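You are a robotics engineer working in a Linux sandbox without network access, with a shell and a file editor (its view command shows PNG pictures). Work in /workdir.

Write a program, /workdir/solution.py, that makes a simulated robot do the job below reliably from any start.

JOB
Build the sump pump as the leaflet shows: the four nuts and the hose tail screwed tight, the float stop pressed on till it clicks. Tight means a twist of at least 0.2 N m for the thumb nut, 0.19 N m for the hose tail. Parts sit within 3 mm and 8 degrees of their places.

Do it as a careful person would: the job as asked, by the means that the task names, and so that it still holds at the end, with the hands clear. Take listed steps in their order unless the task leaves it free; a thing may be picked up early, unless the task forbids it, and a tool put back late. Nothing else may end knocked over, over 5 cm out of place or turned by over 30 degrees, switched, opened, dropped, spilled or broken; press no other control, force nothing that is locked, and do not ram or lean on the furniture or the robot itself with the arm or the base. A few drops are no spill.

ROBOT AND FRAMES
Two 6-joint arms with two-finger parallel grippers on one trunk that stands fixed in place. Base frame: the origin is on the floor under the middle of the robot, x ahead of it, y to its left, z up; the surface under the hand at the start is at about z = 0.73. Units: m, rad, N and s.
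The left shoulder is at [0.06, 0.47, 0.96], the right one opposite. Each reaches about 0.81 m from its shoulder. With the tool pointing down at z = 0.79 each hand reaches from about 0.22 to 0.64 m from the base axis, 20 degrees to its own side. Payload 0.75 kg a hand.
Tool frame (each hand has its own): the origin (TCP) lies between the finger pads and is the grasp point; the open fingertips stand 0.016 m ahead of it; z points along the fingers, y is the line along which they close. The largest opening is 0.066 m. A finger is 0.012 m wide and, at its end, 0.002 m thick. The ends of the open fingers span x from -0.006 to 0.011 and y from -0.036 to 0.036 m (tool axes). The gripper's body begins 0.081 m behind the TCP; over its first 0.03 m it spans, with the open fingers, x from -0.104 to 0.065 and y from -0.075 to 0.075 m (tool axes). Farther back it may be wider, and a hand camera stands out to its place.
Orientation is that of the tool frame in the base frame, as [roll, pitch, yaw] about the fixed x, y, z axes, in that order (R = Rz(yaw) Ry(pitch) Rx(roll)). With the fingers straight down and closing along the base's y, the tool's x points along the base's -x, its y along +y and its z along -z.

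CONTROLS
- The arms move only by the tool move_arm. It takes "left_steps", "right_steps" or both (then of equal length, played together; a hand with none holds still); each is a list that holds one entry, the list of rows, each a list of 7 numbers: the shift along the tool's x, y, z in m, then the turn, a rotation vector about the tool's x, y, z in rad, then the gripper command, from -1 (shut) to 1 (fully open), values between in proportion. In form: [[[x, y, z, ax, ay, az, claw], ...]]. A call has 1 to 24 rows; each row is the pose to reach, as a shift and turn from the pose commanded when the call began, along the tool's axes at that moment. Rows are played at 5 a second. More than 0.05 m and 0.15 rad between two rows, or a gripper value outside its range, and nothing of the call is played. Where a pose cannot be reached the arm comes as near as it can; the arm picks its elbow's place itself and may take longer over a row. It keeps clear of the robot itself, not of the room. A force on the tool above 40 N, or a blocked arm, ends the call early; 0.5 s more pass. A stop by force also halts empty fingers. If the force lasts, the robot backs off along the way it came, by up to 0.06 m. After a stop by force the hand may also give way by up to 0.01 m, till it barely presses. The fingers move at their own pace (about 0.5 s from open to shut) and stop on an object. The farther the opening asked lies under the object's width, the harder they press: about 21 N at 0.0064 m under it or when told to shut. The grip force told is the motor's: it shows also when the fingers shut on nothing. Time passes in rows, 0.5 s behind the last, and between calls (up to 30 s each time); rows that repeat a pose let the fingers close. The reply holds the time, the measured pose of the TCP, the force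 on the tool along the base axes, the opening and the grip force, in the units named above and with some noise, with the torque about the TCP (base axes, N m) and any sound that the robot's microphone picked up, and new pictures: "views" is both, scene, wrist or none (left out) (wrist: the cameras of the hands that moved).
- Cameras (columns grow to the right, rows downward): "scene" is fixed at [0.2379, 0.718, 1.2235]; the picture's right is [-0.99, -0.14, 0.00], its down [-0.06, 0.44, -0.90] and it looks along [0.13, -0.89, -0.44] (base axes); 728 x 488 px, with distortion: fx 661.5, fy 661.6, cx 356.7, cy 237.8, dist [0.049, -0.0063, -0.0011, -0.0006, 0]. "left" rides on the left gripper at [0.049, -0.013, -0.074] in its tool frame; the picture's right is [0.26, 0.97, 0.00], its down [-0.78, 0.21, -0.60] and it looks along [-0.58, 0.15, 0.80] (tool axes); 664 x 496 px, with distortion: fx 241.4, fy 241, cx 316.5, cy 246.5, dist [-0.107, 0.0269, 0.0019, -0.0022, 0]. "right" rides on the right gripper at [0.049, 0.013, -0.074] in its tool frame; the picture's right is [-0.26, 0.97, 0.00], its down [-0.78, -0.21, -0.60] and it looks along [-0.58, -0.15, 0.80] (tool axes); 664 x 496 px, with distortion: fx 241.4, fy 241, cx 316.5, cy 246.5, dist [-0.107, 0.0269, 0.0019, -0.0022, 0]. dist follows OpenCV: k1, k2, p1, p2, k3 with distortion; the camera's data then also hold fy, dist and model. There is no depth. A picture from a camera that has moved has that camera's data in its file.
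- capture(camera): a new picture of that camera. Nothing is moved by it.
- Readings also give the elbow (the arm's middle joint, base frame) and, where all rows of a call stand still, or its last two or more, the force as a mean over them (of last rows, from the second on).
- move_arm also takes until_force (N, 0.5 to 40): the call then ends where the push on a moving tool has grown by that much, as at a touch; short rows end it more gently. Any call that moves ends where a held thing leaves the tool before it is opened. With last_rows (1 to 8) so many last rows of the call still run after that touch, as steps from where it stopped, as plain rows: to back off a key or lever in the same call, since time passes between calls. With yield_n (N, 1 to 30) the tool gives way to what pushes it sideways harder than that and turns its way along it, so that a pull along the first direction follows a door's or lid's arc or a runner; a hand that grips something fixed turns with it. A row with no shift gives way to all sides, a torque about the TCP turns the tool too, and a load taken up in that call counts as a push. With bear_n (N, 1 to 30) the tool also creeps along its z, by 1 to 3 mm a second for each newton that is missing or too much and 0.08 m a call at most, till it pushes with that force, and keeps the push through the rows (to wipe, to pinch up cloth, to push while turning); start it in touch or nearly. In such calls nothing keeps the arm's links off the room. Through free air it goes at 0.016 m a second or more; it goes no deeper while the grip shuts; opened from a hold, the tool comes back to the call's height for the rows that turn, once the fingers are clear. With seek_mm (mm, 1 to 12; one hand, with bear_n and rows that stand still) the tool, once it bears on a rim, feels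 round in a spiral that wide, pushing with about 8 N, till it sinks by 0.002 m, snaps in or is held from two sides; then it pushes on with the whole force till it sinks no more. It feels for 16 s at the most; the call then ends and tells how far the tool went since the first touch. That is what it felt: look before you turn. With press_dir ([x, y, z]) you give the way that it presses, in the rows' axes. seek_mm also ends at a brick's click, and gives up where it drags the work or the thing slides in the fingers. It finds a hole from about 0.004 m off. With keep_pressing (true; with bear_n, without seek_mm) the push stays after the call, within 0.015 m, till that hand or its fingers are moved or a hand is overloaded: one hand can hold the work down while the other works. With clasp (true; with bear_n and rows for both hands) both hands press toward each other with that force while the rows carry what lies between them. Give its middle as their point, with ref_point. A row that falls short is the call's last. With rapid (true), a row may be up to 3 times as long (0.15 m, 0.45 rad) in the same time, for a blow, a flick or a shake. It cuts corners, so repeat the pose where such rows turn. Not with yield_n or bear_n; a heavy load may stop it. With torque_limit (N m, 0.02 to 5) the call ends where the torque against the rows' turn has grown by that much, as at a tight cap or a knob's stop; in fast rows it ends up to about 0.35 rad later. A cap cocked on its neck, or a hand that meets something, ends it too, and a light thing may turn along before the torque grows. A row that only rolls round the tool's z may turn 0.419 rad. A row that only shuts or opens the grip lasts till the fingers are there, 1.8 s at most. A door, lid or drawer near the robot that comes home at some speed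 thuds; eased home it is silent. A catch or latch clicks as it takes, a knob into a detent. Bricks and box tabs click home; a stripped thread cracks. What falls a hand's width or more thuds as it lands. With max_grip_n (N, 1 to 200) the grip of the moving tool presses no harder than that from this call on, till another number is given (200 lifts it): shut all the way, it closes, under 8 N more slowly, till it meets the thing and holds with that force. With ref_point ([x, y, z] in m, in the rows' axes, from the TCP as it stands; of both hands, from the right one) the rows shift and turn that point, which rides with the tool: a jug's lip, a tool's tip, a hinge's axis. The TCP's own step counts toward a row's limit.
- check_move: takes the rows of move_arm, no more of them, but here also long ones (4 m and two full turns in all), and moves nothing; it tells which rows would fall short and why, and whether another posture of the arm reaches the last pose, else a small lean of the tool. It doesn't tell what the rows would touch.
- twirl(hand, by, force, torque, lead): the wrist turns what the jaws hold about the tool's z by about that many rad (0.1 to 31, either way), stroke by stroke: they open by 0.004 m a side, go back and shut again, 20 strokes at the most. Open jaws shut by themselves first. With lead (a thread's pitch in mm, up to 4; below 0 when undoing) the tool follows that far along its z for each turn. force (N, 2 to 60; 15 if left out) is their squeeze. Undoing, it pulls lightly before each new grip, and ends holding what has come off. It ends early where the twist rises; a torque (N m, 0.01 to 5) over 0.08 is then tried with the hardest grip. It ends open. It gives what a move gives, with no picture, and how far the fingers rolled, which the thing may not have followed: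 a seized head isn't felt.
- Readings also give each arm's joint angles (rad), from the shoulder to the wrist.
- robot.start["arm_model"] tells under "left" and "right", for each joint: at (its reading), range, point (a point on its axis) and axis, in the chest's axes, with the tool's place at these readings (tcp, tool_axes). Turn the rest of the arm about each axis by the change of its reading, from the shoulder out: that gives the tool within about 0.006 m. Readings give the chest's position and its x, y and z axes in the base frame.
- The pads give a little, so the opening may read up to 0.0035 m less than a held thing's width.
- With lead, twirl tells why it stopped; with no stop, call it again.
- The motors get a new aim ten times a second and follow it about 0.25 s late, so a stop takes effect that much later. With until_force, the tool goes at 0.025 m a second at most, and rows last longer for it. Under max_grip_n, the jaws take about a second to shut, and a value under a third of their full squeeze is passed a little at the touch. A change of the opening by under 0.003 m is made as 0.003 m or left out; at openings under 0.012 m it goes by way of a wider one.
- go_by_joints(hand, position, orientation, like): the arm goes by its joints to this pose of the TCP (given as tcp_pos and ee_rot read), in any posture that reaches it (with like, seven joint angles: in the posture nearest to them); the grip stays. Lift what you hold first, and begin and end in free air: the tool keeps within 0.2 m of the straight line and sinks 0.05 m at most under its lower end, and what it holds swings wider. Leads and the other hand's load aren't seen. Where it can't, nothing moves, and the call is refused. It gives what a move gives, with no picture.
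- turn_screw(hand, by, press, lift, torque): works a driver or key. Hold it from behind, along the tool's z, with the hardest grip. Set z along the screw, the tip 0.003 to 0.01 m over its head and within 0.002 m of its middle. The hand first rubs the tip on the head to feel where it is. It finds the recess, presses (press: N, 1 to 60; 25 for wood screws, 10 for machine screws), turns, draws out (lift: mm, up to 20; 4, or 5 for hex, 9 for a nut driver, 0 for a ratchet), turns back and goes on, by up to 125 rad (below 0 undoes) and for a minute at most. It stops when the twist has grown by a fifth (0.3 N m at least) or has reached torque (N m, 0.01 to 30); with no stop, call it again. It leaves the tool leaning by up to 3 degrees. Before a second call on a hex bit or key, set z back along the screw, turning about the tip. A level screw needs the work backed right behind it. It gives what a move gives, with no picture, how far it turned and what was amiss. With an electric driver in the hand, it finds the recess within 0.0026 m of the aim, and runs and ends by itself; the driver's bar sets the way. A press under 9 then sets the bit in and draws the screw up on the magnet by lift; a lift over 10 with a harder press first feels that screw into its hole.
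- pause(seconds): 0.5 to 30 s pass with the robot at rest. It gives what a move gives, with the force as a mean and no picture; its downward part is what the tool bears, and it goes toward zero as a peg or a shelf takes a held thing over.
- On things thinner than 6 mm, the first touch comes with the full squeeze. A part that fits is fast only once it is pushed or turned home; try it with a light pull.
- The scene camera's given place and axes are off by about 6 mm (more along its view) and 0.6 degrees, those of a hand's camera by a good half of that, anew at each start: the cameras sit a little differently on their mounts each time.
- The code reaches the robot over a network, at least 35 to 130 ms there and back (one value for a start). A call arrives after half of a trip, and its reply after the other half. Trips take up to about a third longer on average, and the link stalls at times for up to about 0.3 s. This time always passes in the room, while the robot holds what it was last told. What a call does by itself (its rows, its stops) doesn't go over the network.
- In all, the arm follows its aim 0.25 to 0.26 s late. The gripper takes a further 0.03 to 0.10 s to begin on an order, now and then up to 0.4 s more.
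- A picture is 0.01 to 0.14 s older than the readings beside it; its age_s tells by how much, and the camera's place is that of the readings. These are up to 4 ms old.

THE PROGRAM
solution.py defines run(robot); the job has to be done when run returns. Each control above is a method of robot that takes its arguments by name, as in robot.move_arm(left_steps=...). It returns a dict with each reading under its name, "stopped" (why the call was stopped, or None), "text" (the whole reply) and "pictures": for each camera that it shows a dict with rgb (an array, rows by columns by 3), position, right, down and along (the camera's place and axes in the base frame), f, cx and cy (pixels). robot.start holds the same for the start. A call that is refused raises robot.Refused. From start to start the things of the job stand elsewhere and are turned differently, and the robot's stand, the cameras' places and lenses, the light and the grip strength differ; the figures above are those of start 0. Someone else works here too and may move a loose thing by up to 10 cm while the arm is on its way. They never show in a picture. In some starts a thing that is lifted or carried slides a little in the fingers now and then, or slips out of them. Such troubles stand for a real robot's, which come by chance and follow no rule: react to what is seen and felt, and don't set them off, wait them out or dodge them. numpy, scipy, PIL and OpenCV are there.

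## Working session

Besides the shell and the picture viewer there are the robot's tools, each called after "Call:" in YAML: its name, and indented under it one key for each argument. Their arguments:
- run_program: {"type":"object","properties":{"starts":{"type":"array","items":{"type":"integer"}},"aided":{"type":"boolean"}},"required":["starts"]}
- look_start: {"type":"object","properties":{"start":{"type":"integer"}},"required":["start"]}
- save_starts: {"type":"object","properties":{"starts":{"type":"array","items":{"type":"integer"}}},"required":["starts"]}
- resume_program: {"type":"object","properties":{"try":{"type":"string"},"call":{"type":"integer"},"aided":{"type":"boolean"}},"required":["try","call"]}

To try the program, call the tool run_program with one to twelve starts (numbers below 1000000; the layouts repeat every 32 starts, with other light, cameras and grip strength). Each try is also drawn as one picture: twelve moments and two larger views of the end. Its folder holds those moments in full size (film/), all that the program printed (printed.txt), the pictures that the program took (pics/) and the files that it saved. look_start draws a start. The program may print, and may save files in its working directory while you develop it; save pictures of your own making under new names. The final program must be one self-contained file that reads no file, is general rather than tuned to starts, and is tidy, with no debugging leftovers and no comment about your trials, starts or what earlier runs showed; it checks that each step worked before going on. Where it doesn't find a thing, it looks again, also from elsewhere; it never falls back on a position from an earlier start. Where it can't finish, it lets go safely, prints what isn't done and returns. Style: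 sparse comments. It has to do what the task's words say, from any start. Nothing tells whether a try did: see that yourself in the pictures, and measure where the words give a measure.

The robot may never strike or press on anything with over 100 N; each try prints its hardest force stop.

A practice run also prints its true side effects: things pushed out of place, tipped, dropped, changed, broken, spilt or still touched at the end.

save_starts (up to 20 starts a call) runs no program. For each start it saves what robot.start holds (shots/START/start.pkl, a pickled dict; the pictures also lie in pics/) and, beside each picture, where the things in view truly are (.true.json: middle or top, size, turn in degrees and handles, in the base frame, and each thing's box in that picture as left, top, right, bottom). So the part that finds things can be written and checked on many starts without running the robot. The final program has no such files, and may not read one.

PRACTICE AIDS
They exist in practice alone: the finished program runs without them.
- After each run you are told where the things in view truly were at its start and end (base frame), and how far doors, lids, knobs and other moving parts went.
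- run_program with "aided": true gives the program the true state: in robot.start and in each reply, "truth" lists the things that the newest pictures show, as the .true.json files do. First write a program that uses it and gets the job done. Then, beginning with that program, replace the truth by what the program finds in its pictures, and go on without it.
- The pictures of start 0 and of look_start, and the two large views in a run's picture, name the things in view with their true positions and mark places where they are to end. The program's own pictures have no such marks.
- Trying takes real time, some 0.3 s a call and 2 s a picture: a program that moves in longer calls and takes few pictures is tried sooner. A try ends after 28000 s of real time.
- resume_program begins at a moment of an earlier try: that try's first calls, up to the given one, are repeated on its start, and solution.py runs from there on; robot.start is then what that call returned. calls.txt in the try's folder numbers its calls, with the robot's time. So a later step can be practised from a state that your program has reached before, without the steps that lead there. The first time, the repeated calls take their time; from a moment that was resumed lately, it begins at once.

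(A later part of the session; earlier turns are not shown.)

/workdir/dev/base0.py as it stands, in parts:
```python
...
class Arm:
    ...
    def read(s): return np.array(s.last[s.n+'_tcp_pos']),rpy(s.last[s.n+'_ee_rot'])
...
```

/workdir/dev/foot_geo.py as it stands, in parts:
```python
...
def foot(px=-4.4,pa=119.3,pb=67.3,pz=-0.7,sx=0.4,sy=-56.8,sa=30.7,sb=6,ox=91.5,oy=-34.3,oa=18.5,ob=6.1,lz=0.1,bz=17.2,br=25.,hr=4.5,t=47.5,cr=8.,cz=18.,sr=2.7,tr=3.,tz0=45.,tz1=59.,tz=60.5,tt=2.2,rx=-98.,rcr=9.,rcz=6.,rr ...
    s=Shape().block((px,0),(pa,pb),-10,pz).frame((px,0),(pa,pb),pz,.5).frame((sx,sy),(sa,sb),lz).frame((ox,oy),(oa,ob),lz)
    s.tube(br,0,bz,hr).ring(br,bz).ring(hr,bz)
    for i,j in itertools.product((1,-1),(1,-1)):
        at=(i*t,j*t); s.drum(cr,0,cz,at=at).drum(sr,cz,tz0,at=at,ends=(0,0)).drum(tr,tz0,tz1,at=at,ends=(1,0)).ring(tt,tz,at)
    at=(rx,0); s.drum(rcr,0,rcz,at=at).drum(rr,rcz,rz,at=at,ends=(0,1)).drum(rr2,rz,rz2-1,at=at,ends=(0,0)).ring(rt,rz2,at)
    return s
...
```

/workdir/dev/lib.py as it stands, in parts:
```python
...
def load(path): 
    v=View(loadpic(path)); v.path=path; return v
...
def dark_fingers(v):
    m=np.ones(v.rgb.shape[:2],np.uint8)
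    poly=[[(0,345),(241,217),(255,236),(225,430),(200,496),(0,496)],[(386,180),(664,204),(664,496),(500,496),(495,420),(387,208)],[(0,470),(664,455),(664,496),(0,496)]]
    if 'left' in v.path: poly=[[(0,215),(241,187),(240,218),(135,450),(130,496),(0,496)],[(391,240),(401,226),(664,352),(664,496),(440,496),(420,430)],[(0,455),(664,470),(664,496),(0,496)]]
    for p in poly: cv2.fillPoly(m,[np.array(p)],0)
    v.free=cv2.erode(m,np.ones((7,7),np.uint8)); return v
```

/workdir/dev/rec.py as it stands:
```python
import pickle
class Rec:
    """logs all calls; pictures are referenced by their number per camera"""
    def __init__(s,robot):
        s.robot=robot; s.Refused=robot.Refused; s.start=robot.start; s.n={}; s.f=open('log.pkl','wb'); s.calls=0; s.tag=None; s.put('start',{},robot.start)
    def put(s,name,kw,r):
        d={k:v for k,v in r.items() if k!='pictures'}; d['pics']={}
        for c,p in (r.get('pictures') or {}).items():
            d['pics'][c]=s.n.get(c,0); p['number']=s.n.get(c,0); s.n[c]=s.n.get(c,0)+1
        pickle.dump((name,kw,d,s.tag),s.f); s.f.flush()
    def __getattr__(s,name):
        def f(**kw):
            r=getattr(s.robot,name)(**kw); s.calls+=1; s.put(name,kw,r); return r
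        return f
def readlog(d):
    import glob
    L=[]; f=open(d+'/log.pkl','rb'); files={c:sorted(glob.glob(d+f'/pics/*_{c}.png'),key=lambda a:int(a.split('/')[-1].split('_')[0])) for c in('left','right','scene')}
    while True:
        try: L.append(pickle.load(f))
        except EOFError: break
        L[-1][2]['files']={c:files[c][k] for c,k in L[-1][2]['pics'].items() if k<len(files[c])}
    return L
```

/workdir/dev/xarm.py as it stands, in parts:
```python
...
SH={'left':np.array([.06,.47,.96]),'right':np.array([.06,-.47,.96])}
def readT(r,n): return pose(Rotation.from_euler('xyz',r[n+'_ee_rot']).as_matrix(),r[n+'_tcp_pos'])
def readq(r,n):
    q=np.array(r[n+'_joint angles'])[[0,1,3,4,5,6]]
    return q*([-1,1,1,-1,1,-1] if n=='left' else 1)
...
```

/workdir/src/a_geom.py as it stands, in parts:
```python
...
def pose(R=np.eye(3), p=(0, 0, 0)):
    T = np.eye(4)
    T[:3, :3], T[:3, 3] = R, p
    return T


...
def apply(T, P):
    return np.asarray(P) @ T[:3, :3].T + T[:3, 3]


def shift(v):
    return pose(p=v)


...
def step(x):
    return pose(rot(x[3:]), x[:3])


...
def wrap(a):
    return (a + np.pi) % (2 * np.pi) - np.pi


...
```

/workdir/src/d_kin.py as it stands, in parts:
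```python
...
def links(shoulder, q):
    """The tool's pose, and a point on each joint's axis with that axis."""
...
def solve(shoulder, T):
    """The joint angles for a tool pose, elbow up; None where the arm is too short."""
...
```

```bash
cd /workdir; cat > dev/collect1.py <<'E'
exec(open('/workdir/dev/xarm.py').read())
from foot_geo import foot
g=pickle.load(open('dev/foot_g.pkl','rb'))[0]; g.update(rz=85,rz2=95); sh=foot(**g)
out=[]
for run in sys.argv[2:]:
    L=readlog(run); ft=[t for t in L[0][2]['truth'] if t['name']=='pump foot'][0]
    T0=pose(rot(Z*ft['yaw']*DEG),[*ft['centre'][:2],.752])@shift([.005,0,0])
    last={}; prevq={}
    for k,(name,kw,d,tag) in enumerate(L[1:]):
        n,Tc=tag
        if n not in d['files']: continue
        v=dark_fingers(load(d['files'][n])); q=readq(d,n); _,pts,ax=links(SH[n],q); best=None
        def T_of(dq): return links(SH[n],q)[0]@inv(links(SH[n],q+dq)[0])@T0
        c=([last[n]] if n in last else [])+[np.array([0,a,0,r,b,0])*DEG for a in(0,1) for b in (3,0,-3) for r in (0,-2.5,2.5)]
        for dq in c:
            r=fit([v],sh,T_of(dq),[.02]*3+[.1]*3,(10,7,4,2,1,.8))
            if best is None or r.score>best.score: best=r
            if best.score>.66: break
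        if best.score>.55:
            true=T0@inv(best.T)@readT(d,n); qq=solve(SH[n],true)
            if qq is not None: last[n]=wrap(qq-q)
        out.append(dict(run=run,n=n,k=k+1,q=q,M=readT(d,n),cam=v.T,T=best.T,T0=T0,score=best.score,cov=best.cov,path=v.path,count=best.count))
    print(run,np.array([o['score'] for o in out if o['run']==run]))
pickle.dump(out,open(sys.argv[1],'wb'))
E
cd /workdir; export OMP_NUM_THREADS=1 OPENBLAS_NUM_THREADS=1; (python3 dev/collect1.py /tmp/c1.pkl runs/008_start1 runs/008_start6 & python3 dev/collect1.py /tmp/c2.pkl runs/008_start22 runs/008_start26; wait); python3 - <<'E'
exec(open('/workdir/dev/xarm.py').read())
O=pickle.load(open('/tmp/c1.pkl','rb'))
for o in O[:64:2]+O[64::4]:
    if o['score']<.55: continue
    true=o['T0']@inv(o['T'])@o['M']; qq=solve(SH[o['n']],true)
    print(o['run'][-2:],o['n'][0],np.degrees(o['q']).round(0),'dq',None if qq is None else np.degrees(wrap(qq-o['q'])),'dp',((true-o['M'])[:3,3]*1e3).round(1))
E
```

```text
runs/008_start1 [0.75 0.78 0.78 0.78 0.74 0.73 0.72 0.72 0.75 0.75 0.73 0.72 0.69 0.7  0.77 0.75 0.75 0.75 0.73 0.74 0.8  0.79 0.8  0.78 0.78 0.76 0.73 0.76 0.75 0.75 0.73 0.73 0.7  0.7  0.76 0.77 0.68 0.68 0.74
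 0.74 0.76 0.75 0.71 0.72 0.69 0.69 0.68 0.69 0.71 0.7  0.75 0.75 0.67 0.65 0.71 0.71 0.72 0.71 0.7  0.71 0.76 0.76 0.71 0.71]
runs/008_start6 [0.61 0.63 0.61 0.62 0.67 0.68 0.68 0.7  0.64 0.63 0.64 0.64 0.67 0.67 0.65 0.65 0.69 0.71 0.64 0.64 0.69 0.7  0.67 0.67 0.68 0.69 0.66 0.67 0.67 0.67 0.66 0.66 0.73 0.74 0.72 0.71 0.76 0.76 0.76
 0.76 0.71 0.71 0.74 0.71 0.75 0.74 0.74 0.72 0.76 0.74 0.79 0.78 0.71 0.71 0.79 0.78 0.71 0.74 0.73 0.71 0.71 0.69 0.69]
runs/008_start22 [0.7  0.67 0.7  0.7  0.7  0.7  0.68 0.7  0.67 0.66 0.68 0.68 0.66 0.64 0.63 0.65 0.66 0.67 0.65 0.63 0.65 0.68 0.69 0.66 0.67 0.68 0.66 0.65 0.65 0.66 0.66 0.71 0.69 0.73 0.73 0.77 0.75 0.75 0.74
 0.74 0.73 0.75 0.76 0.73 0.72 0.79 0.78 0.74 0.75 0.72 0.73 0.76 0.76 0.79 0.8  0.75 0.74 0.73 0.74 0.72 0.72 0.69 0.69]
runs/008_start26 [0.76 0.73 0.79 0.78 0.7  0.71 0.73 0.73 0.71 0.7  0.71 0.7  0.74 0.75 0.78 0.79 0.78 0.76 0.75 0.74 0.74 0.73 0.72 0.73 0.71 0.73 0.76 0.76 0.75 0.74 0.81 0.8  0.65 0.64 0.7  0.7  0.68 0.67 0.64
 0.63 0.62 0.63 0.71 0.71 0.65 0.64 0.68 0.66 0.64 0.64 0.62 0.62 0.63 0.63 0.74 0.72 0.72 0.73 0.74 0.74 0.66 0.67 0.71 0.71]
t1 r [ 50.  51.  40.  15.  95. -60.] dq [-0.7   1.48 -2.15  0.09  3.2  -2.03] dp [ 2.  -7.5 -2.1]
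t1 r [  44.   44.   47.   17.   91. -128.] dq [-0.7   2.84 -4.6  -0.12  4.56 -1.84] dp [ 4.2 -5.7 -3.2]
t1 r [  35.   13.  111.   33.   37. -144.] dq [-1.1   1.3  -1.63 -0.44  3.17 -2.27] dp [ 2.2 -4.2 -3.8]
t1 r [ 47.   1. 117.  -0.  38. -76.] dq [-1.19  0.76 -0.49  0.92  1.66 -3.85] dp [ 2.6 -6.9 -5.1]
t1 r [ 66.  24.  89. -24.  56.  36.] dq [-0.38  0.12  0.65 -0.46  0.73 -1.71] dp [ 1.7 -7.8 -4.5]
t1 r [ 52.  13. 106.  -1.  38. -26.] dq [-0.86  0.47  0.27  0.64  0.99 -3.02] dp [ 1.  -7.2 -6.5]
t1 r [ 72.  58.  31. -20.  94. -79.] dq [-0.58  1.39 -1.75 -0.2   2.69 -2.53] dp [ 3.5 -7.9 -3.5]
t1 r [  39.   51.   38.   16.  102. -141.] dq [-0.59  4.07 -7.05 -0.17  5.64 -1.4 ] dp [ 4.5 -5.3 -1.6]
t1 r [ 54.  17.  92.  -6.  58. -79.] dq [-1.    0.74 -0.38  0.51  1.73 -3.08] dp [ 3.1 -7.7 -4.4]
t1 r [ 57.  54.  33. -11.  88. -41.] dq [-0.59  1.01 -1.33  0.23  2.29 -2.52] dp [ 1.5 -7.4 -3.4]
t1 r [  56.   48.   46.   -7.   92. -104.] dq [-0.67  2.   -3.18 -0.21  3.62 -2.54] dp [ 4.  -6.4 -2.2]
t1 r [  61.   43.   46.   -9.   91. -110.] dq [-0.5   1.75 -2.4  -0.36  3.19 -2.52] dp [ 3.5 -6.2 -3.1]
t1 r [ 54.  23.  86.   6.  62. -97.] dq [-0.75  0.81 -0.78 -0.1   2.24 -2.6 ] dp [ 3.  -7.4 -4. ]
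t1 r [ 50.  31.  78.  11.  54. -51.] dq [-0.72  0.68 -0.6   0.56  2.12 -3.  ] dp [ 1.  -6.8 -4.9]
t1 r [ 67.  20.  96. -33.  48.  59.] dq [-0.44  0.13  0.76 -0.77  0.4  -1.63] dp [ 2.7 -7.4 -5.3]
t1 r [ 62.  44.  42.  -8. 101.  10.] dq [-0.25  0.09  0.4  -0.08  1.09 -2.  ] dp [-0.1 -6.1 -2.1]
t1 l [-36.  22.  96. -31.  45.  85.] dq [-0.7   0.62 -0.27  2.08 -0.3  -1.65] dp [-1.2 -1.1 -5.4]
t1 l [-53.  22.  89. -20.  49. 116.] dq [-0.59  0.5   0.3   1.11 -0.95 -0.69] dp [-1.2 -1.5 -6.1]
t1 l [-54.  20.  93. -12.  52.  20.] dq [-0.68  0.85 -0.71  2.44  0.44 -1.96] dp [ 0.6 -0.2 -4.9]
t1 l [-52.  48.  48.  -8.  90. 127.] dq [-0.43  0.63 -0.24  1.16 -0.14 -0.91] dp [ 0.4 -0.5 -5.1]
t1 l [-68.  50.  34.   7.  88. 125.] dq [-0.57  0.6  -0.24  1.7  -0.25 -1.26] dp [ 0.  -1.6 -4.7]
t1 l [-48.  26.  90. -14.  53. 135.] dq [-0.6   0.62 -0.19  1.41 -0.34 -1.04] dp [-0.9 -1.3 -5. ]
t1 l [-68.  15. 105.  19.  43.  67.] dq [-0.65  0.91 -0.75  2.22  0.35 -1.99] dp [ 1.4 -3.1 -2.7]
t1 l [-61.  59.  24.   0.  98. -45.] dq [-0.28  0.79 -0.69  1.64  0.86 -0.97] dp [ 1.   3.  -4.4]
t1 l [-69.  53.  31.  16.  99. -25.] dq [-0.36  1.02 -1.09  1.92  1.02 -1.  ] dp [ 1.9  1.8 -2.4]
t1 l [-75.  48.  41.  19.  84. -32.] dq [-0.21  0.96 -0.99  1.74  1.01 -1.02] dp [ 2.7  1.2 -2.6]
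t1 l [-56.  31.  72.  10.  57. -42.] dq [-0.21  0.83 -0.6   1.64  0.95 -0.77] dp [ 2.2  1.9 -4.1]
t1 l [-61.  28.  89.  -0.  35.  31.] dq [-0.49  1.03 -1.03  2.57  0.53 -2.06] dp [ 1.3 -1.8 -4.4]
t1 l [-69.  16. 107.  31.  32. -27.] dq [-0.36  1.02 -1.04  2.02  1.34 -1.53] dp [ 2.4 -1.8 -2.1]
t1 l [-62.  35.  75.  12.  48.  27.] dq [-0.48  0.87 -0.59  2.46  0.28 -1.68] dp [ 2.3 -0.9 -3.9]
t1 l [-46.  42.  49. -19.  92. 136.] dq [-0.44  0.12  0.71  1.01 -0.77 -0.73] dp [-0.6 -0.4 -6.3]
t1 l [-58.  24.  95.  19.  32.  81.] dq [-0.31  1.03 -0.8   1.64 -0.01 -1.44] dp [ 1.8 -3.5 -4. ]
t6 r [52. 29. 76. -3. 61. 75.] dq [ 0.41 -0.09 -0.26  0.07  0.09  0.95] dp [-3.   3.5  2.1]
t6 r [ 52.  17.  96. -12.  44.  28.] dq [ 1.15 -0.44  1.16 -1.89 -0.94  3.14] dp [-6.1  2.4 -1. ]
t6 r [ 56.  20.  94. -30.  48. -58.] dq [ 0.28 -0.77  1.75 -1.15 -1.49  2.25] dp [-2.9 -1.7 -0.9]
t6 r [ 52.  43.  49. -13.  81. 136.] dq [ 0.39  1.57 -2.8  -0.17  1.54  0.74] dp [ 0.4  5.1 -0.3]
t6 r [37. 40. 66. 12. 69.  6.] dq [ 0.57 -0.83  1.49 -0.48 -1.36  1.2 ] dp [-4.   1.5  0.3]
t6 r [ 60.  16. 112. -43.  30.  39.] dq [ 1.14  0.02  0.88 -3.22 -0.2   4.76] dp [-5.7  1.3 -2.5]
t6 r [47. 22. 92.  4. 47. 28.] dq [ 1.02 -0.47  0.88 -1.33 -0.96  2.45] dp [-5.1  2.7 -0.2]
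t6 r [23. 20. 92. 28. 58. 77.] dq [ 0.23 -0.04 -0.29 -0.27 -0.03  1.04] dp [0.2 2.1 1.9]
t6 l [-63.  41.  55.  11.  68.  60.] dq [-0.71 -1.61  2.81  2.31 -2.56 -3.57] dp [-1.2  0.8  3. ]
t6 l [-54.  50.  45.   8.  70.  90.] dq [-0.4  -1.32  2.39  1.87 -2.54 -3.09] dp [ 1.7 -0.1  3. ]
t6 l [-42.  26.  83. -20.  58.  42.] dq [-0.72 -1.33  2.08  2.47 -2.11 -3.54] dp [-2.4  4.  -0.9]
t6 l [ -60.   45.   44.    1.   79. -134.] dq [-1.28  1.13 -2.24  2.39  0.52 -3.75] dp [-1.7 -7.5  2.2]
t6 l [-54.  54.  36.  -9.  77. -61.] dq [-1.47 -0.64  1.03  2.81 -1.13 -4.14] dp [-4.7 -3.9  1.2]
t6 l [-46.  23.  93. -12.  36. -65.] dq [-1.63 -0.86  0.79  3.64 -0.85 -5.25] dp [-6.5 -3.3  2.7]
t6 l [-65.  26.  83.  22.  53.  32.] dq [-0.97 -1.29  2.22  2.87 -2.01 -4.13] dp [-4.  -0.1  3.1]
t6 l [-64.  31.  72.  16.  56.  95.] dq [-0.62 -0.94  1.44  2.17 -1.82 -3.28] dp [-0.8 -1.5  4.5]
```

```bash
cd /workdir; cat > dev/errfit.py <<'E'
exec(open('/workdir/dev/xarm.py').read())
from scipy.optimize import least_squares
O=pickle.load(open('/tmp/c1.pkl','rb'))+pickle.load(open('/tmp/c2.pkl','rb'))
def grav(sh,q,mc=(0.,0,-.1)):
    T,p,a=links(sh,q)
    masses=[(0.8,p[1]+.68*(p[2]-p[1]),1),(0.3,p[2]+.3*(p[3]-p[2]),2),(.4,p[2]+.85*(p[3]-p[2]),3),(.8,apply(T,mc),5)]
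    t=np.zeros(6)
    for m,c,j in masses: t[:j+1]+=np.cross(a[:j+1],c-p[:j+1])@[0,0,-9.81*m]
    return t
logs={}
for o in O:
    L=logs.setdefault(o['run'],None) or readlog(o['run']); logs[o['run']]=L
    o['qc']=solve(SH[o['n']],L[o['k']][3][1]); o['g']=grav(SH[o['n']],o['q'],(-.015,0,-.11))
    # last motion direction per joint
    d=np.zeros(6); 
    for k in range(o['k'],0,-1):
        dq=readq(L[k][2],o['n'])-readq(L[k-1][2],o['n']); m=(d==0)&(abs(dq)>.004); d[m]=np.sign(dq[m])
    o['dir']=d; o['rel']=inv(o['cam'])@o['T']; o['mount']=inv(o['M'])@o['cam']
def run(feats,verbose=True):
  tot=[]
  for r in logs:
    D=[o for o in O if o['run']==r and o['score']>.55]
    mounts={n:[o['mount'] for o in D if o['n']==n] for n in SH}
    mounts={n:pose(Rotation.from_matrix([m[:3,:3] for m in v]).mean().as_matrix(),np.mean([m[:3,3] for m in v],0)) for n,v in mounts.items()}
    nf=len(feats); per=12+nf
    def res(x,raw=False):
        F=D[0]['T0']@step([x[0],x[1],x[3],0,0,x[2]]); out=[]
        for o in D:
            y=x[4:][(o['n']=='left')*per:][:per]; dq=y[:6].copy()
            for (j,f),c in zip(feats,y[12:]): dq[j]+=c*f(o,j)
            T=links(SH[o['n']],o['q']+dq)[0]@step(y[6:12])@mounts[o['n']]
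            e=gap(F,T@o['rel']); e=np.r_[F[:3,:3]@e[:3]/.0005,F[:3,:3]@e[3:]/.002]; out.append(e)
        if raw: return np.array(out)*([.5]*3+[.002/DEG]*3)
        pr=np.r_[[.05]*6,[.003]*3,[.006]*3,[.05]*nf]
        return np.r_[np.ravel(out),x[:4]/[.001,.001,.01,.002],x[4:]/np.r_[pr,pr]]
    s=least_squares(res,np.zeros(4+2*per),loss='soft_l1',x_scale=.01,max_nfev=8); e=res(s.x,True); tot.append(e)
    if verbose:
      print(r[-7:],'foot',s.x[:4]*[1e3,1e3,1/DEG,1e3],'rms',e.std(0))
      for i,n in enumerate(('right','left')):
        y=s.x[4:][i*per:][:per]; print('    ',n[0],'off',y[:6]/DEG,'mount',y[6:9]*1e3,y[9:12]/DEG,'f',y[12:]/DEG)
  print('ALL',np.concatenate(tot).std(0))
if __name__=='__main__':
  run([])
  G=lambda o,j:o['g'][j]; S=lambda o,j:np.tanh(o['g'][j]/.03); Dr=lambda o,j:o['dir'][j]
  run([(j,G) for j in(1,2,3,4)]+[(j,S) for j in(3,4,5)]+[(j,Dr) for j in range(6)])
E
export OMP_NUM_THREADS=1 OPENBLAS_NUM_THREADS=1; time python3 dev/errfit.py
```

```text
_start1 foot [ 0.52 -3.03 -0.76 -1.5 ] rms [0.76 1.04 0.72 0.17 0.17 0.17]
     r off [-0.31  0.37  0.32 -0.18  1.26 -0.69] mount [ 1.08  0.49 -0.39] [-0.31 -0.25 -0.67] f []
     l off [-0.7   0.15  0.13  1.41  0.28 -0.28] mount [0.47 2.92 4.25] [-0.46  0.14 -0.27] f []
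_start6 foot [ 0.06  5.48 -0.38  4.03] rms [0.85 0.89 0.99 0.32 0.24 0.16]
     r off [-0.25 -0.03 -0.45 -0.08 -0.08  0.39] mount [ 2.04  3.34 -0.93] [ 0.44 -0.11  0.38] f []
     l off [-0.18 -0.06 -0.36  1.49 -0.83 -1.02] mount [ 4.04 -0.18 -2.77] [-0.36 -0.09 -1.  ] f []
start22 foot [ 0.07  2.03 -0.57  3.02] rms [2.85 1.61 2.71 0.58 0.77 0.8 ]
     r off [-0.1  -0.05 -0.12 -1.43  0.04 -0.02] mount [-2.21  2.23 -4.31] [ 0.24  0.17 -0.02] f []
     l off [ 0.15 -0.16 -0.33 -1.32 -0.57 -0.99] mount [-1.98 -1.23  1.29] [ 0.3  -0.1  -0.98] f []
start26 foot [ 4.03  2.89 -0.34  8.57] rms [1.15 1.   0.76 0.28 0.23 0.56]
     r off [-0.1  -0.15 -0.12 -1.33  0.3  -0.43] mount [-1.52  3.98  1.01] [-0.12 -0.15 -0.42] f []
     l off [-0.49 -0.36 -0.64 -1.15 -1.73  0.07] mount [-0.43 -2.04 -1.51] [ 0.4  -0.5   0.07] f []
ALL [1.64 1.19 1.53 0.5  0.45 0.52]
_start1 foot [-0.52 -4.15 -0.45 -3.02] rms [1.13 1.38 3.54 0.28 0.47 0.37]
     r off [ 0.02  0.07  0.07 -0.22  0.28 -0.43] mount [ 0.92  0.23 -0.61] [-0.16 -0.13 -0.43] f [ 0.09  0.26 -0.03 -0.01  0.03 -0.04  0.14 -0.04  0.07 -0.09  0.07 -0.06 -0.03]
     l off [-0.13  0.01  0.04  0.56  0.12 -0.  ] mount [-0.15  1.36  3.32] [-0.26  0.14 -0.  ] f [-0.    0.16  0.01 -0.02 -0.    0.02  0.02  0.08  0.02 -0.04  0.03  0.01  0.09]
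_start6 foot [0.81 2.09 0.   2.43] rms [2.09 2.09 2.6  0.56 0.6  0.95]
     r off [-0.06 -0.02 -0.01 -0.02 -0.02  0.13] mount [ 2.    1.91 -0.9 ] [ 0.09 -0.07  0.13] f [-0.01 -0.04  0.01 -0.    0.02 -0.02  0.01  0.02  0.01 -0.03 -0.03 -0.02  0.01]
     l off [ 0.17 -0.   -0.03  0.17 -0.09 -0.14] mount [3.38 2.32 0.9 ] [-0.11 -0.02 -0.14] f [ 0.01 -0.13  0.02 -0.01  0.04 -0.08 -0.03  0.05  0.06 -0.05 -0.04 -0.05  0.01]
start22 foot [-2.96  0.54 -0.2   1.46] rms [4.06 3.12 4.05 0.61 1.47 1.6 ]
     r off [-0.03  0.   -0.01 -0.39  0.   -0.09] mount [-0.67  0.01 -0.67] [ 0.07  0.03 -0.09] f [-0.05 -0.03  0.    0.   -0.02 -0.02  0.06 -0.1  -0.08 -0.04  0.01  0.04  0.04]
     l off [-0.03  0.   -0.02 -0.37 -0.07 -0.21] mount [-0.73 -3.25  0.54] [ 0.14 -0.01 -0.21] f [-0.04 -0.06  0.01 -0.01  0.11 -0.07  0.04  0.08  0.05  0.06 -0.03 -0.02 -0.08]
start26 foot [ 1.82  3.53 -0.39  7.95] rms [1.64 3.02 1.05 0.52 0.25 0.68]
     r off [-0.07 -0.   -0.04 -1.14  0.11 -0.6 ] mount [-2.18  4.32  1.86] [ 0.06 -0.18 -0.59] f [ 0.01 -0.1  -0.05  0.04 -0.07  0.11 -0.1  -0.   -0.03 -0.02  0.01  0.04 -0.1 ]
     l off [-0.55 -0.08 -0.11 -0.85 -0.64  0.06] mount [-0.   -3.25  0.35] [ 0.39 -0.37  0.06] f [ 0.   -0.38  0.1  -0.09  0.29 -0.44  0.07  0.05  0.03  0.03 -0.05 -0.11  0.04]
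ALL [2.48 2.58 3.31 0.93 0.87 1.21]
real	0m21.081s
user	0m20.088s
sys	0m0.123s
```

```bash
cd /workdir; python3 - <<'E'
s=open('dev/errfit.py').read()
s=s.replace("s=least_squares(res,np.zeros(4+2*per),loss='soft_l1',x_scale=.01,max_nfev=8)","s=gn(res,np.zeros(4+2*per))")
s=s.replace("logs={}","""class gn:
    def __init__(s,res,x):
        for it in range(4):
            r=res(x)
            if it<2: J=np.array([(res(x+1e-6*e)-r)/1e-6 for e in np.eye(len(x))]).T
            w=(1+r*r/4)**-.25 if it else r*0+1
            x=x-np.linalg.lstsq(J*w[:,None],r*w,rcond=None)[0]
        s.x=x
logs={}""")
open('dev/errfit.py','w').write(s)
E
export OMP_NUM_THREADS=1 OPENBLAS_NUM_THREADS=1; time python3 dev/errfit.py
```

```text
_start1 foot [ 1.06 -3.05 -0.54  1.77] rms [0.43 0.65 0.6  0.16 0.14 0.09]
     r off [-0.3   0.43 -0.27 -0.18  1.86 -1.54] mount [ 1.69  1.03 -1.39] [-0.29 -0.26 -0.02] f []
     l off [-0.69  0.18 -0.22  1.5   0.62 -0.8 ] mount [-0.1   1.65  2.18] [-0.46  0.17 -0.01] f []
_start6 foot [-0.81  2.73  0.15  3.02] rms [0.44 0.48 0.62 0.17 0.14 0.09]
     r off [ 0.03  0.23 -0.56 -0.09 -0.    0.52] mount [ 2.54  2.83 -1.93] [ 0.35 -0.22  0.01] f []
     l off [-0.62 -0.02  0.2   2.12 -1.22 -3.28] mount [ 4.09 -0.78 -4.86] [-0.29 -0.16 -0.04] f []
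start22 foot [ 5.09  2.53 -0.21  2.64] rms [0.48 0.44 0.54 0.12 0.13 0.09]
     r off [ 0.65  0.13 -0.17 -3.35  0.19  1.45] mount [ 0.81  0.76 -4.75] [-0.04  0.24  0.02] f []
     l off [ 0.01 -0.04 -0.23 -1.66 -1.63 -3.25] mount [-2.94 -3.03  1.31] [-0.38  0.25 -0.04] f []
start26 foot [ 4.84  5.87 -0.84  2.4 ] rms [0.77 0.64 0.55 0.14 0.12 0.48]
     r off [-0.29 -0.01  0.04 -1.49  0.1  -0.48] mount [-2.04  3.92  5.33] [-0.25 -0.17 -0.01] f []
     l off [-0.11 -0.24 -0.03 -1.53 -2.85  1.11] mount [-0.6  -2.32  0.86] [ 0.11 -0.36  0.02] f []
ALL [0.55 0.56 0.58 0.15 0.14 0.26]
_start1 foot [ 1.28 -2.76 -0.52  2.84] rms [0.45 0.61 0.59 0.14 0.12 0.08]
     r off [-0.33  0.59 -0.76 -0.21  1.82 -1.58] mount [ 1.81  0.91 -2.78] [-0.32 -0.22 -0.02] f [-0.02  0.15 -0.79 -0.47  0.07 -0.02 -0.01 -0.01 -0.01 -0.04 -0.02 -0.02 -0.03]
     l off [-0.67  0.43  0.18  1.49  0.69 -0.72] mount [-0.04  1.72  0.88] [-0.46  0.23 -0.01] f [-0.01 -0.16 -0.3  -0.09 -0.01 -0.03 -0.13  0.   -0.   -0.01 -0.01 -0.02  0.06]
_start6 foot [-1.05  2.58  0.15  4.1 ] rms [0.44 0.46 0.58 0.16 0.12 0.08]
     r off [ 0.06  0.14 -0.15 -0.11  0.17  0.58] mount [ 2.66  2.9  -2.5 ] [ 0.35 -0.18  0.01] f [ 0.01 -0.14 -0.42  0.07 -0.01 -0.12 -0.01  0.04 -0.01 -0.01 -0.02 -0.03 -0.01]
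     l off [-0.61 -0.2   0.86  2.14 -1.49 -3.28] mount [ 4.24 -0.88 -6.23] [-0.29 -0.12 -0.04] f [ 0.03 -0.19 -0.68 -0.16 -0.01  0.28  0.03 -0.01  0.    0.01 -0.05  0.03 -0.03]
start22 foot [ 5.12  2.13 -0.23  3.76] rms [0.41 0.43 0.49 0.12 0.12 0.08]
     r off [ 0.7   0.23 -0.37 -3.35  0.22  1.51] mount [ 0.9   0.63 -5.82] [-0.04  0.29  0.02] f [-0.02  0.07 -0.39 -0.4   0.05 -0.02 -0.   -0.03  0.    0.01 -0.02  0.03  0.02]
     l off [-0.03 -0.41  0.89 -1.66 -1.61 -3.25] mount [-2.86 -3.02  0.45] [-0.39  0.27 -0.04] f [ 0.05 -0.32 -0.29 -0.03  0.03  0.05  0.06 -0.01 -0.01  0.01 -0.    0.03 -0.03]
start26 foot [ 4.19  5.18 -0.81  2.83] rms [0.61 0.61 0.54 0.12 0.12 0.45]
     r off [-0.2   0.03  0.48 -1.53  0.12 -0.42] mount [-1.89  4.03  4.9 ] [-0.27 -0.14 -0.01] f [ 0.   -0.14 -0.02 -0.5  -0.02  0.11  0.04 -0.    0.01  0.01 -0.01  0.04 -0.04]
     l off [-0.09 -0.7  -0.72 -1.53 -3.17  1.1 ] mount [-0.66 -2.67  0.2 ] [ 0.16 -0.28  0.02] f [ 0.03  0.32 -0.43  0.84 -0.03 -0.09 -0.17 -0.    0.02 -0.01  0.06  0.01 -0.01]
ALL [0.48 0.54 0.55 0.14 0.12 0.24]
real	0m6.400s
user	0m6.205s
sys	0m0.101s
```

```bash
cd /workdir; ls -la . src dev runs; wc -l src/* dev/*.py; cat src/a_geom.py src/b_shape.py
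```

```text
.:
total 40
drwxr-xr-x  8 agent agent 4096 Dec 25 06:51 .
drwxr-xr-x 22 root  root  4096 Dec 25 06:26 ..
drwxr-xr-x  3 agent agent 4096 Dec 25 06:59 dev
drwxr-xr-x  2 agent agent 4096 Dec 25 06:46 pics
drwxr-xr-x 11 agent agent 4096 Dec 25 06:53 runs
drwxr-xr-x 38 agent agent 4096 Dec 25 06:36 shots
-rw-r--r--  1 agent agent 1463 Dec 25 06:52 solution.py
drwxr-xr-x  2 agent agent 4096 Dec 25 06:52 src
drwxr-xr-x  3 agent agent 4096 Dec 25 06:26 start0
-rw-r--r--  1 agent agent  476 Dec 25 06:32 tools_truth.py

dev:
total 52
drwxr-xr-x 3 agent agent 4096 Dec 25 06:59 .
drwxr-xr-x 8 agent agent 4096 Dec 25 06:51 ..
drwxr-xr-x 2 agent agent 4096 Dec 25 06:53 __pycache__
-rw-r--r-- 1 agent agent 1464 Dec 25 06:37 base0.py
-rw-r--r-- 1 agent agent  973 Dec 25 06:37 cam.py
-rw-r--r-- 1 agent agent 1342 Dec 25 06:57 collect1.py
-rw-r--r-- 1 agent agent 2699 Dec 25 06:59 errfit.py
-rw-r--r-- 1 agent agent 3105 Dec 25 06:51 foot_g.pkl
-rw-r--r-- 1 agent agent 1862 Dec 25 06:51 foot_geo.py
-rw-r--r-- 1 agent agent 3141 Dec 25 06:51 lib.py
-rw-r--r-- 1 agent agent 1389 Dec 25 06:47 mont.py
-rw-r--r-- 1 agent agent 1121 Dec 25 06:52 rec.py
-rw-r--r-- 1 agent agent 1642 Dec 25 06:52 xarm.py

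runs:
total 44
drwxr-xr-x 11 agent agent 4096 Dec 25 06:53 .
drwxr-xr-x  8 agent agent 4096 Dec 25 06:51 ..
drwxr-xr-x  3 agent agent 4096 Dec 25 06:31 002_start1
drwxr-xr-x  4 agent agent 4096 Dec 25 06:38 004_start0
drwxr-xr-x  4 agent agent 4096 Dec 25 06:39 005_start0
drwxr-xr-x  4 agent agent 4096 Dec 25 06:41 006_start1
drwxr-xr-x  4 agent agent 4096 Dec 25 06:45 007_start0
drwxr-xr-x  4 agent agent 4096 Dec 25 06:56 008_start1
drwxr-xr-x  4 agent agent 4096 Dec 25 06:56 008_start22
drwxr-xr-x  4 agent agent 4096 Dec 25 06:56 008_start26
drwxr-xr-x  4 agent agent 4096 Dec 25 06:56 008_start6

src:
total 32
drwxr-xr-x 2 agent agent 4096 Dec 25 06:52 .
drwxr-xr-x 8 agent agent 4096 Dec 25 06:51 ..
-rw-r--r-- 1 agent agent 1553 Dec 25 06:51 a_geom.py
-rw-r--r-- 1 agent agent 5851 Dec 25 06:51 b_shape.py
-rw-r--r-- 1 agent agent 6338 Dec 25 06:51 c_vision.py
-rw-r--r-- 1 agent agent 1611 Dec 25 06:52 d_kin.py
   82 src/a_geom.py
  131 src/b_shape.py
  133 src/c_vision.py
   39 src/d_kin.py
   26 dev/base0.py
   18 dev/cam.py
   24 dev/collect1.py
   53 dev/errfit.py
   26 dev/foot_geo.py
   50 dev/lib.py
   24 dev/mont.py
   22 dev/rec.py
   26 dev/xarm.py
  654 total
import itertools

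import cv2
import numpy as np
from scipy import ndimage
from scipy.spatial.transform import Rotation

MM = 0.001
DEG = np.pi / 180
X, Y, Z = np.eye(3)


# ---------------------------------------------------------------- geometry

def unit(v):
    v = np.asarray(v, float)
    return v / np.maximum(np.linalg.norm(v, axis=-1, keepdims=True), 1e-12)


def norm(v):
    return float(np.linalg.norm(v))


def rot(v):
    return cv2.Rodrigues(np.asarray(v, float).reshape(3))[0]


def rotvec(R):
    return Rotation.from_matrix(R).as_rotvec()


def pose(R=np.eye(3), p=(0, 0, 0)):
    T = np.eye(4)
    T[:3, :3], T[:3, 3] = R, p
    return T


def inv(T):
    return pose(T[:3, :3].T, -T[:3, :3].T @ T[:3, 3])


def apply(T, P):
    return np.asarray(P) @ T[:3, :3].T + T[:3, 3]


def shift(v):
    return pose(p=v)


def turn(v, about=(0, 0, 0)):
    R = rot(v)
    return pose(R, about - R @ about)


def step(x):
    return pose(rot(x[3:]), x[:3])


def gap(A, B):
    """The step, in A's axes, that leads from pose A to pose B."""
    D = inv(A) @ B
    return np.r_[D[:3, 3], rotvec(D[:3, :3])]


def swing(a, b):
    """The shortest rotation vector that takes direction a to direction b."""
    c = np.cross(a, b)
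    if norm(c) < 1e-9 and np.dot(a, b) < 0:
        return np.pi * unit(np.cross(a, [0.6, 0.48, 0.64]))
    return unit(c) * np.arctan2(norm(c), np.dot(a, b))


def angle(a, b):
    return norm(swing(a, b))


def wrap(a):
    return (a + np.pi) % (2 * np.pi) - np.pi


def heading(v):
    return np.arctan2(v[1], v[0])


# ---------------------------------------------------------------- shapes

class Shape:
    """A body made of upright tubes and blocks, with the edges that a camera can see of it. Built in mm."""

    def __init__(self):
        self.rings, self.walls, self.lines, self.tubes, self.blocks = [], [], [], [], []
        self.middle = np.zeros(3)
        self.cache = {}

    def ring(self, r, z, at=(0, 0), w=1.0):
        self.rings.append((*at, z, r, w))
        return self

    def wall(self, r, z0, z1, at=(0, 0), w=1.0, r1=None):
        self.walls.append((*at, z0, r, z1, r if r1 is None else r1, w))
        return self

    def tube(self, r, z0, z1, bore=0.0, at=(0, 0)):
        self.tubes.append((*at, z0, z1, bore, r))
        return self

    def drum(self, r, z0, z1, bore=0.0, at=(0, 0), w=1.0, ends=(1, 1)):
        self.tube(r, z0, z1, bore, at).wall(r, z0, z1, at, w)
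        for z, end in zip((z0, z1), ends):
            if end:
                self.ring(r, z, at, w * end)
                if bore:
                    self.ring(bore, z, at, w * end)
        return self

    def line(self, a, b, w=1.0):
        self.lines.append((*a, *b, w))
        return self

    def frame(self, at, half, z, w=1.0):
        c = [(at[0] + i * half[0], at[1] + j * half[1], z) for i, j in ((1, 1), (-1, 1), (-1, -1), (1, -1))]
        for k in range(4):
            self.line(c[k - 1], c[k], w)
        return self

    def block(self, at, half, z0, z1, yaw=0.0):
        self.blocks.append((*at, z0, z1, *half, yaw))
        return self

    def add(self, other, at=(0, 0, 0), w=1.0):
        x, y, z = at
        self.rings += [(np.add(e, (x, y, z, 0, 0)) * (1, 1, 1, 1, w)) for e in other.rings if w]
        self.walls += [(np.add(e, (x, y, z, 0, z, 0, 0)) * (1, 1, 1, 1, 1, 1, w)) for e in other.walls if w]
        self.lines += [(np.add(e, (x, y, z, x, y, z, 0)) * (1, 1, 1, 1, 1, 1, w)) for e in other.lines if w]
        self.tubes += [np.add(e, (x, y, z, z, 0, 0)) for e in other.tubes]
        self.blocks += [np.add(e, (x, y, z, z, 0, 0, 0)) for e in other.blocks]
        return self

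    def points(self, spacing):
        """Points along all edges; those of a wall lie on its axis, with its radius beside them."""
        P, tangent, radius, weight, curve = [], [], [], [], []

        def put(p, t, r, w):
            P.append(p)
            tangent.append(np.broadcast_to(t, p.shape))
            radius.append(np.broadcast_to(r, len(p)))
            weight.append(np.full(len(p), w))
            curve.append(np.full(len(p), len(curve)))

        def spread(length):
            n = max(1, int(length / spacing + 0.37))
            return (np.arange(n) + 0.5) / n

        for x, y, z, r, w in self.rings:
            a = 2 * np.pi * spread(max(2 * np.pi * r, 8 * spacing))
            c, s = np.cos(a), np.sin(a)
            put(np.c_[x + r * c, y + r * s, z + 0 * a], np.c_[-s, c, 0 * a], 0, w)
        for x, y, z0, r0, z1, r1, w in self.walls:
            u = spread(abs(z1 - z0) * 0.7)
            for side in (1, -1):
                put(np.c_[x + 0 * u, y + 0 * u, z0 + u * (z1 - z0)], (side * (r1 - r0), 0, z1 - z0),
                    side * (r0 + u * (r1 - r0)), w)
        for *ends, w in self.lines:
            a, b = np.array(ends[:3]), np.array(ends[3:])
            put(a + spread(norm(b - a))[:, None] * (b - a), b - a, 0, w)
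        P, tangent, radius, weight, curve = map(np.concatenate, (P, tangent, radius, weight, curve))
        return P * MM, unit(tangent), radius * MM, weight, curve

    def outline(self, eye, spacing):
        level = int(np.clip(round(2 * np.log2(spacing / MM)), -1, 5))
        if level not in self.cache:
            self.cache[level] = self.points(2 ** (level / 2))
        P, tangent, radius, weight, curve = self.cache[level]
        P, tangent, weight = P.copy(), tangent.copy(), weight.copy()
        k = radius != 0
        to_eye, r, t = eye - P[k], radius[k], tangent[k]
        flat = np.hypot(to_eye[:, 0], to_eye[:, 1]) + 1e-9
        flare = np.sign(r) * t[:, 0] / t[:, 2]
        c = (abs(r) + flare * to_eye[:, 2]) / flat
        a = heading(to_eye.T) + np.sign(r) * np.arccos(np.clip(c, -1, 1))
        out = np.c_[np.cos(a), np.sin(a), 0 * a]
        P[k] += out * abs(r)[:, None]
        tangent[k] = out * flare[:, None] + Z
        weight[k] *= (abs(c) < 0.97) * np.minimum(1, 1.4 * flat / np.linalg.norm(to_eye, axis=1))
        return P, tangent, weight, curve

    def hides(self, eye, P, slack=0.25):
        """Which of the points the body hides from the eye."""
        P = P / MM
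        D = eye / MM - P
        D[abs(D) < 1e-6] = 1e-6
        hidden = np.zeros(len(P), bool)
        (px, py, pz), (dx, dy, dz) = P.T[:, :, None], D.T[:, :, None]

        def slab(p, d, lo, hi, t0=0.0, t1=1.0):
            a, b = (lo + slack - p) / d, (hi - slack - p) / d
            return np.maximum(np.minimum(a, b), t0), np.minimum(np.maximum(a, b), t1)

        if self.tubes:
            x, y, z0, z1, bore, r = np.array(self.tubes).T
            t0, t1 = slab(pz, dz, z0, z1)
            a, b, c = dx * dx + dy * dy, (px - x) * dx + (py - y) * dy, (px - x) ** 2 + (py - y) ** 2
            t = np.minimum(np.maximum(-b / a, t0), t1)
            far = np.maximum((a * t0 + 2 * b) * t0, (a * t1 + 2 * b) * t1) + c
            hidden |= ((t0 < t1) & ((a * t + 2 * b) * t + c < (r - slack) ** 2) & (far > (bore + slack) ** 2)).any(1)
        if self.blocks:
            x, y, z0, z1, ha, hb, yaw = np.array(self.blocks).T
            c, s = np.cos(yaw), np.sin(yaw)
            t0, t1 = slab(pz, dz, z0, z1)
            t0, t1 = slab((px - x) * c + (py - y) * s, dx * c + dy * s + 1e-9, -ha, ha, t0, t1)
            t0, t1 = slab((py - y) * c - (px - x) * s, dy * c - dx * s + 1e-9, -hb, hb, t0, t1)
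            hidden |= (t0 < t1).any(1)
        return hidden
```

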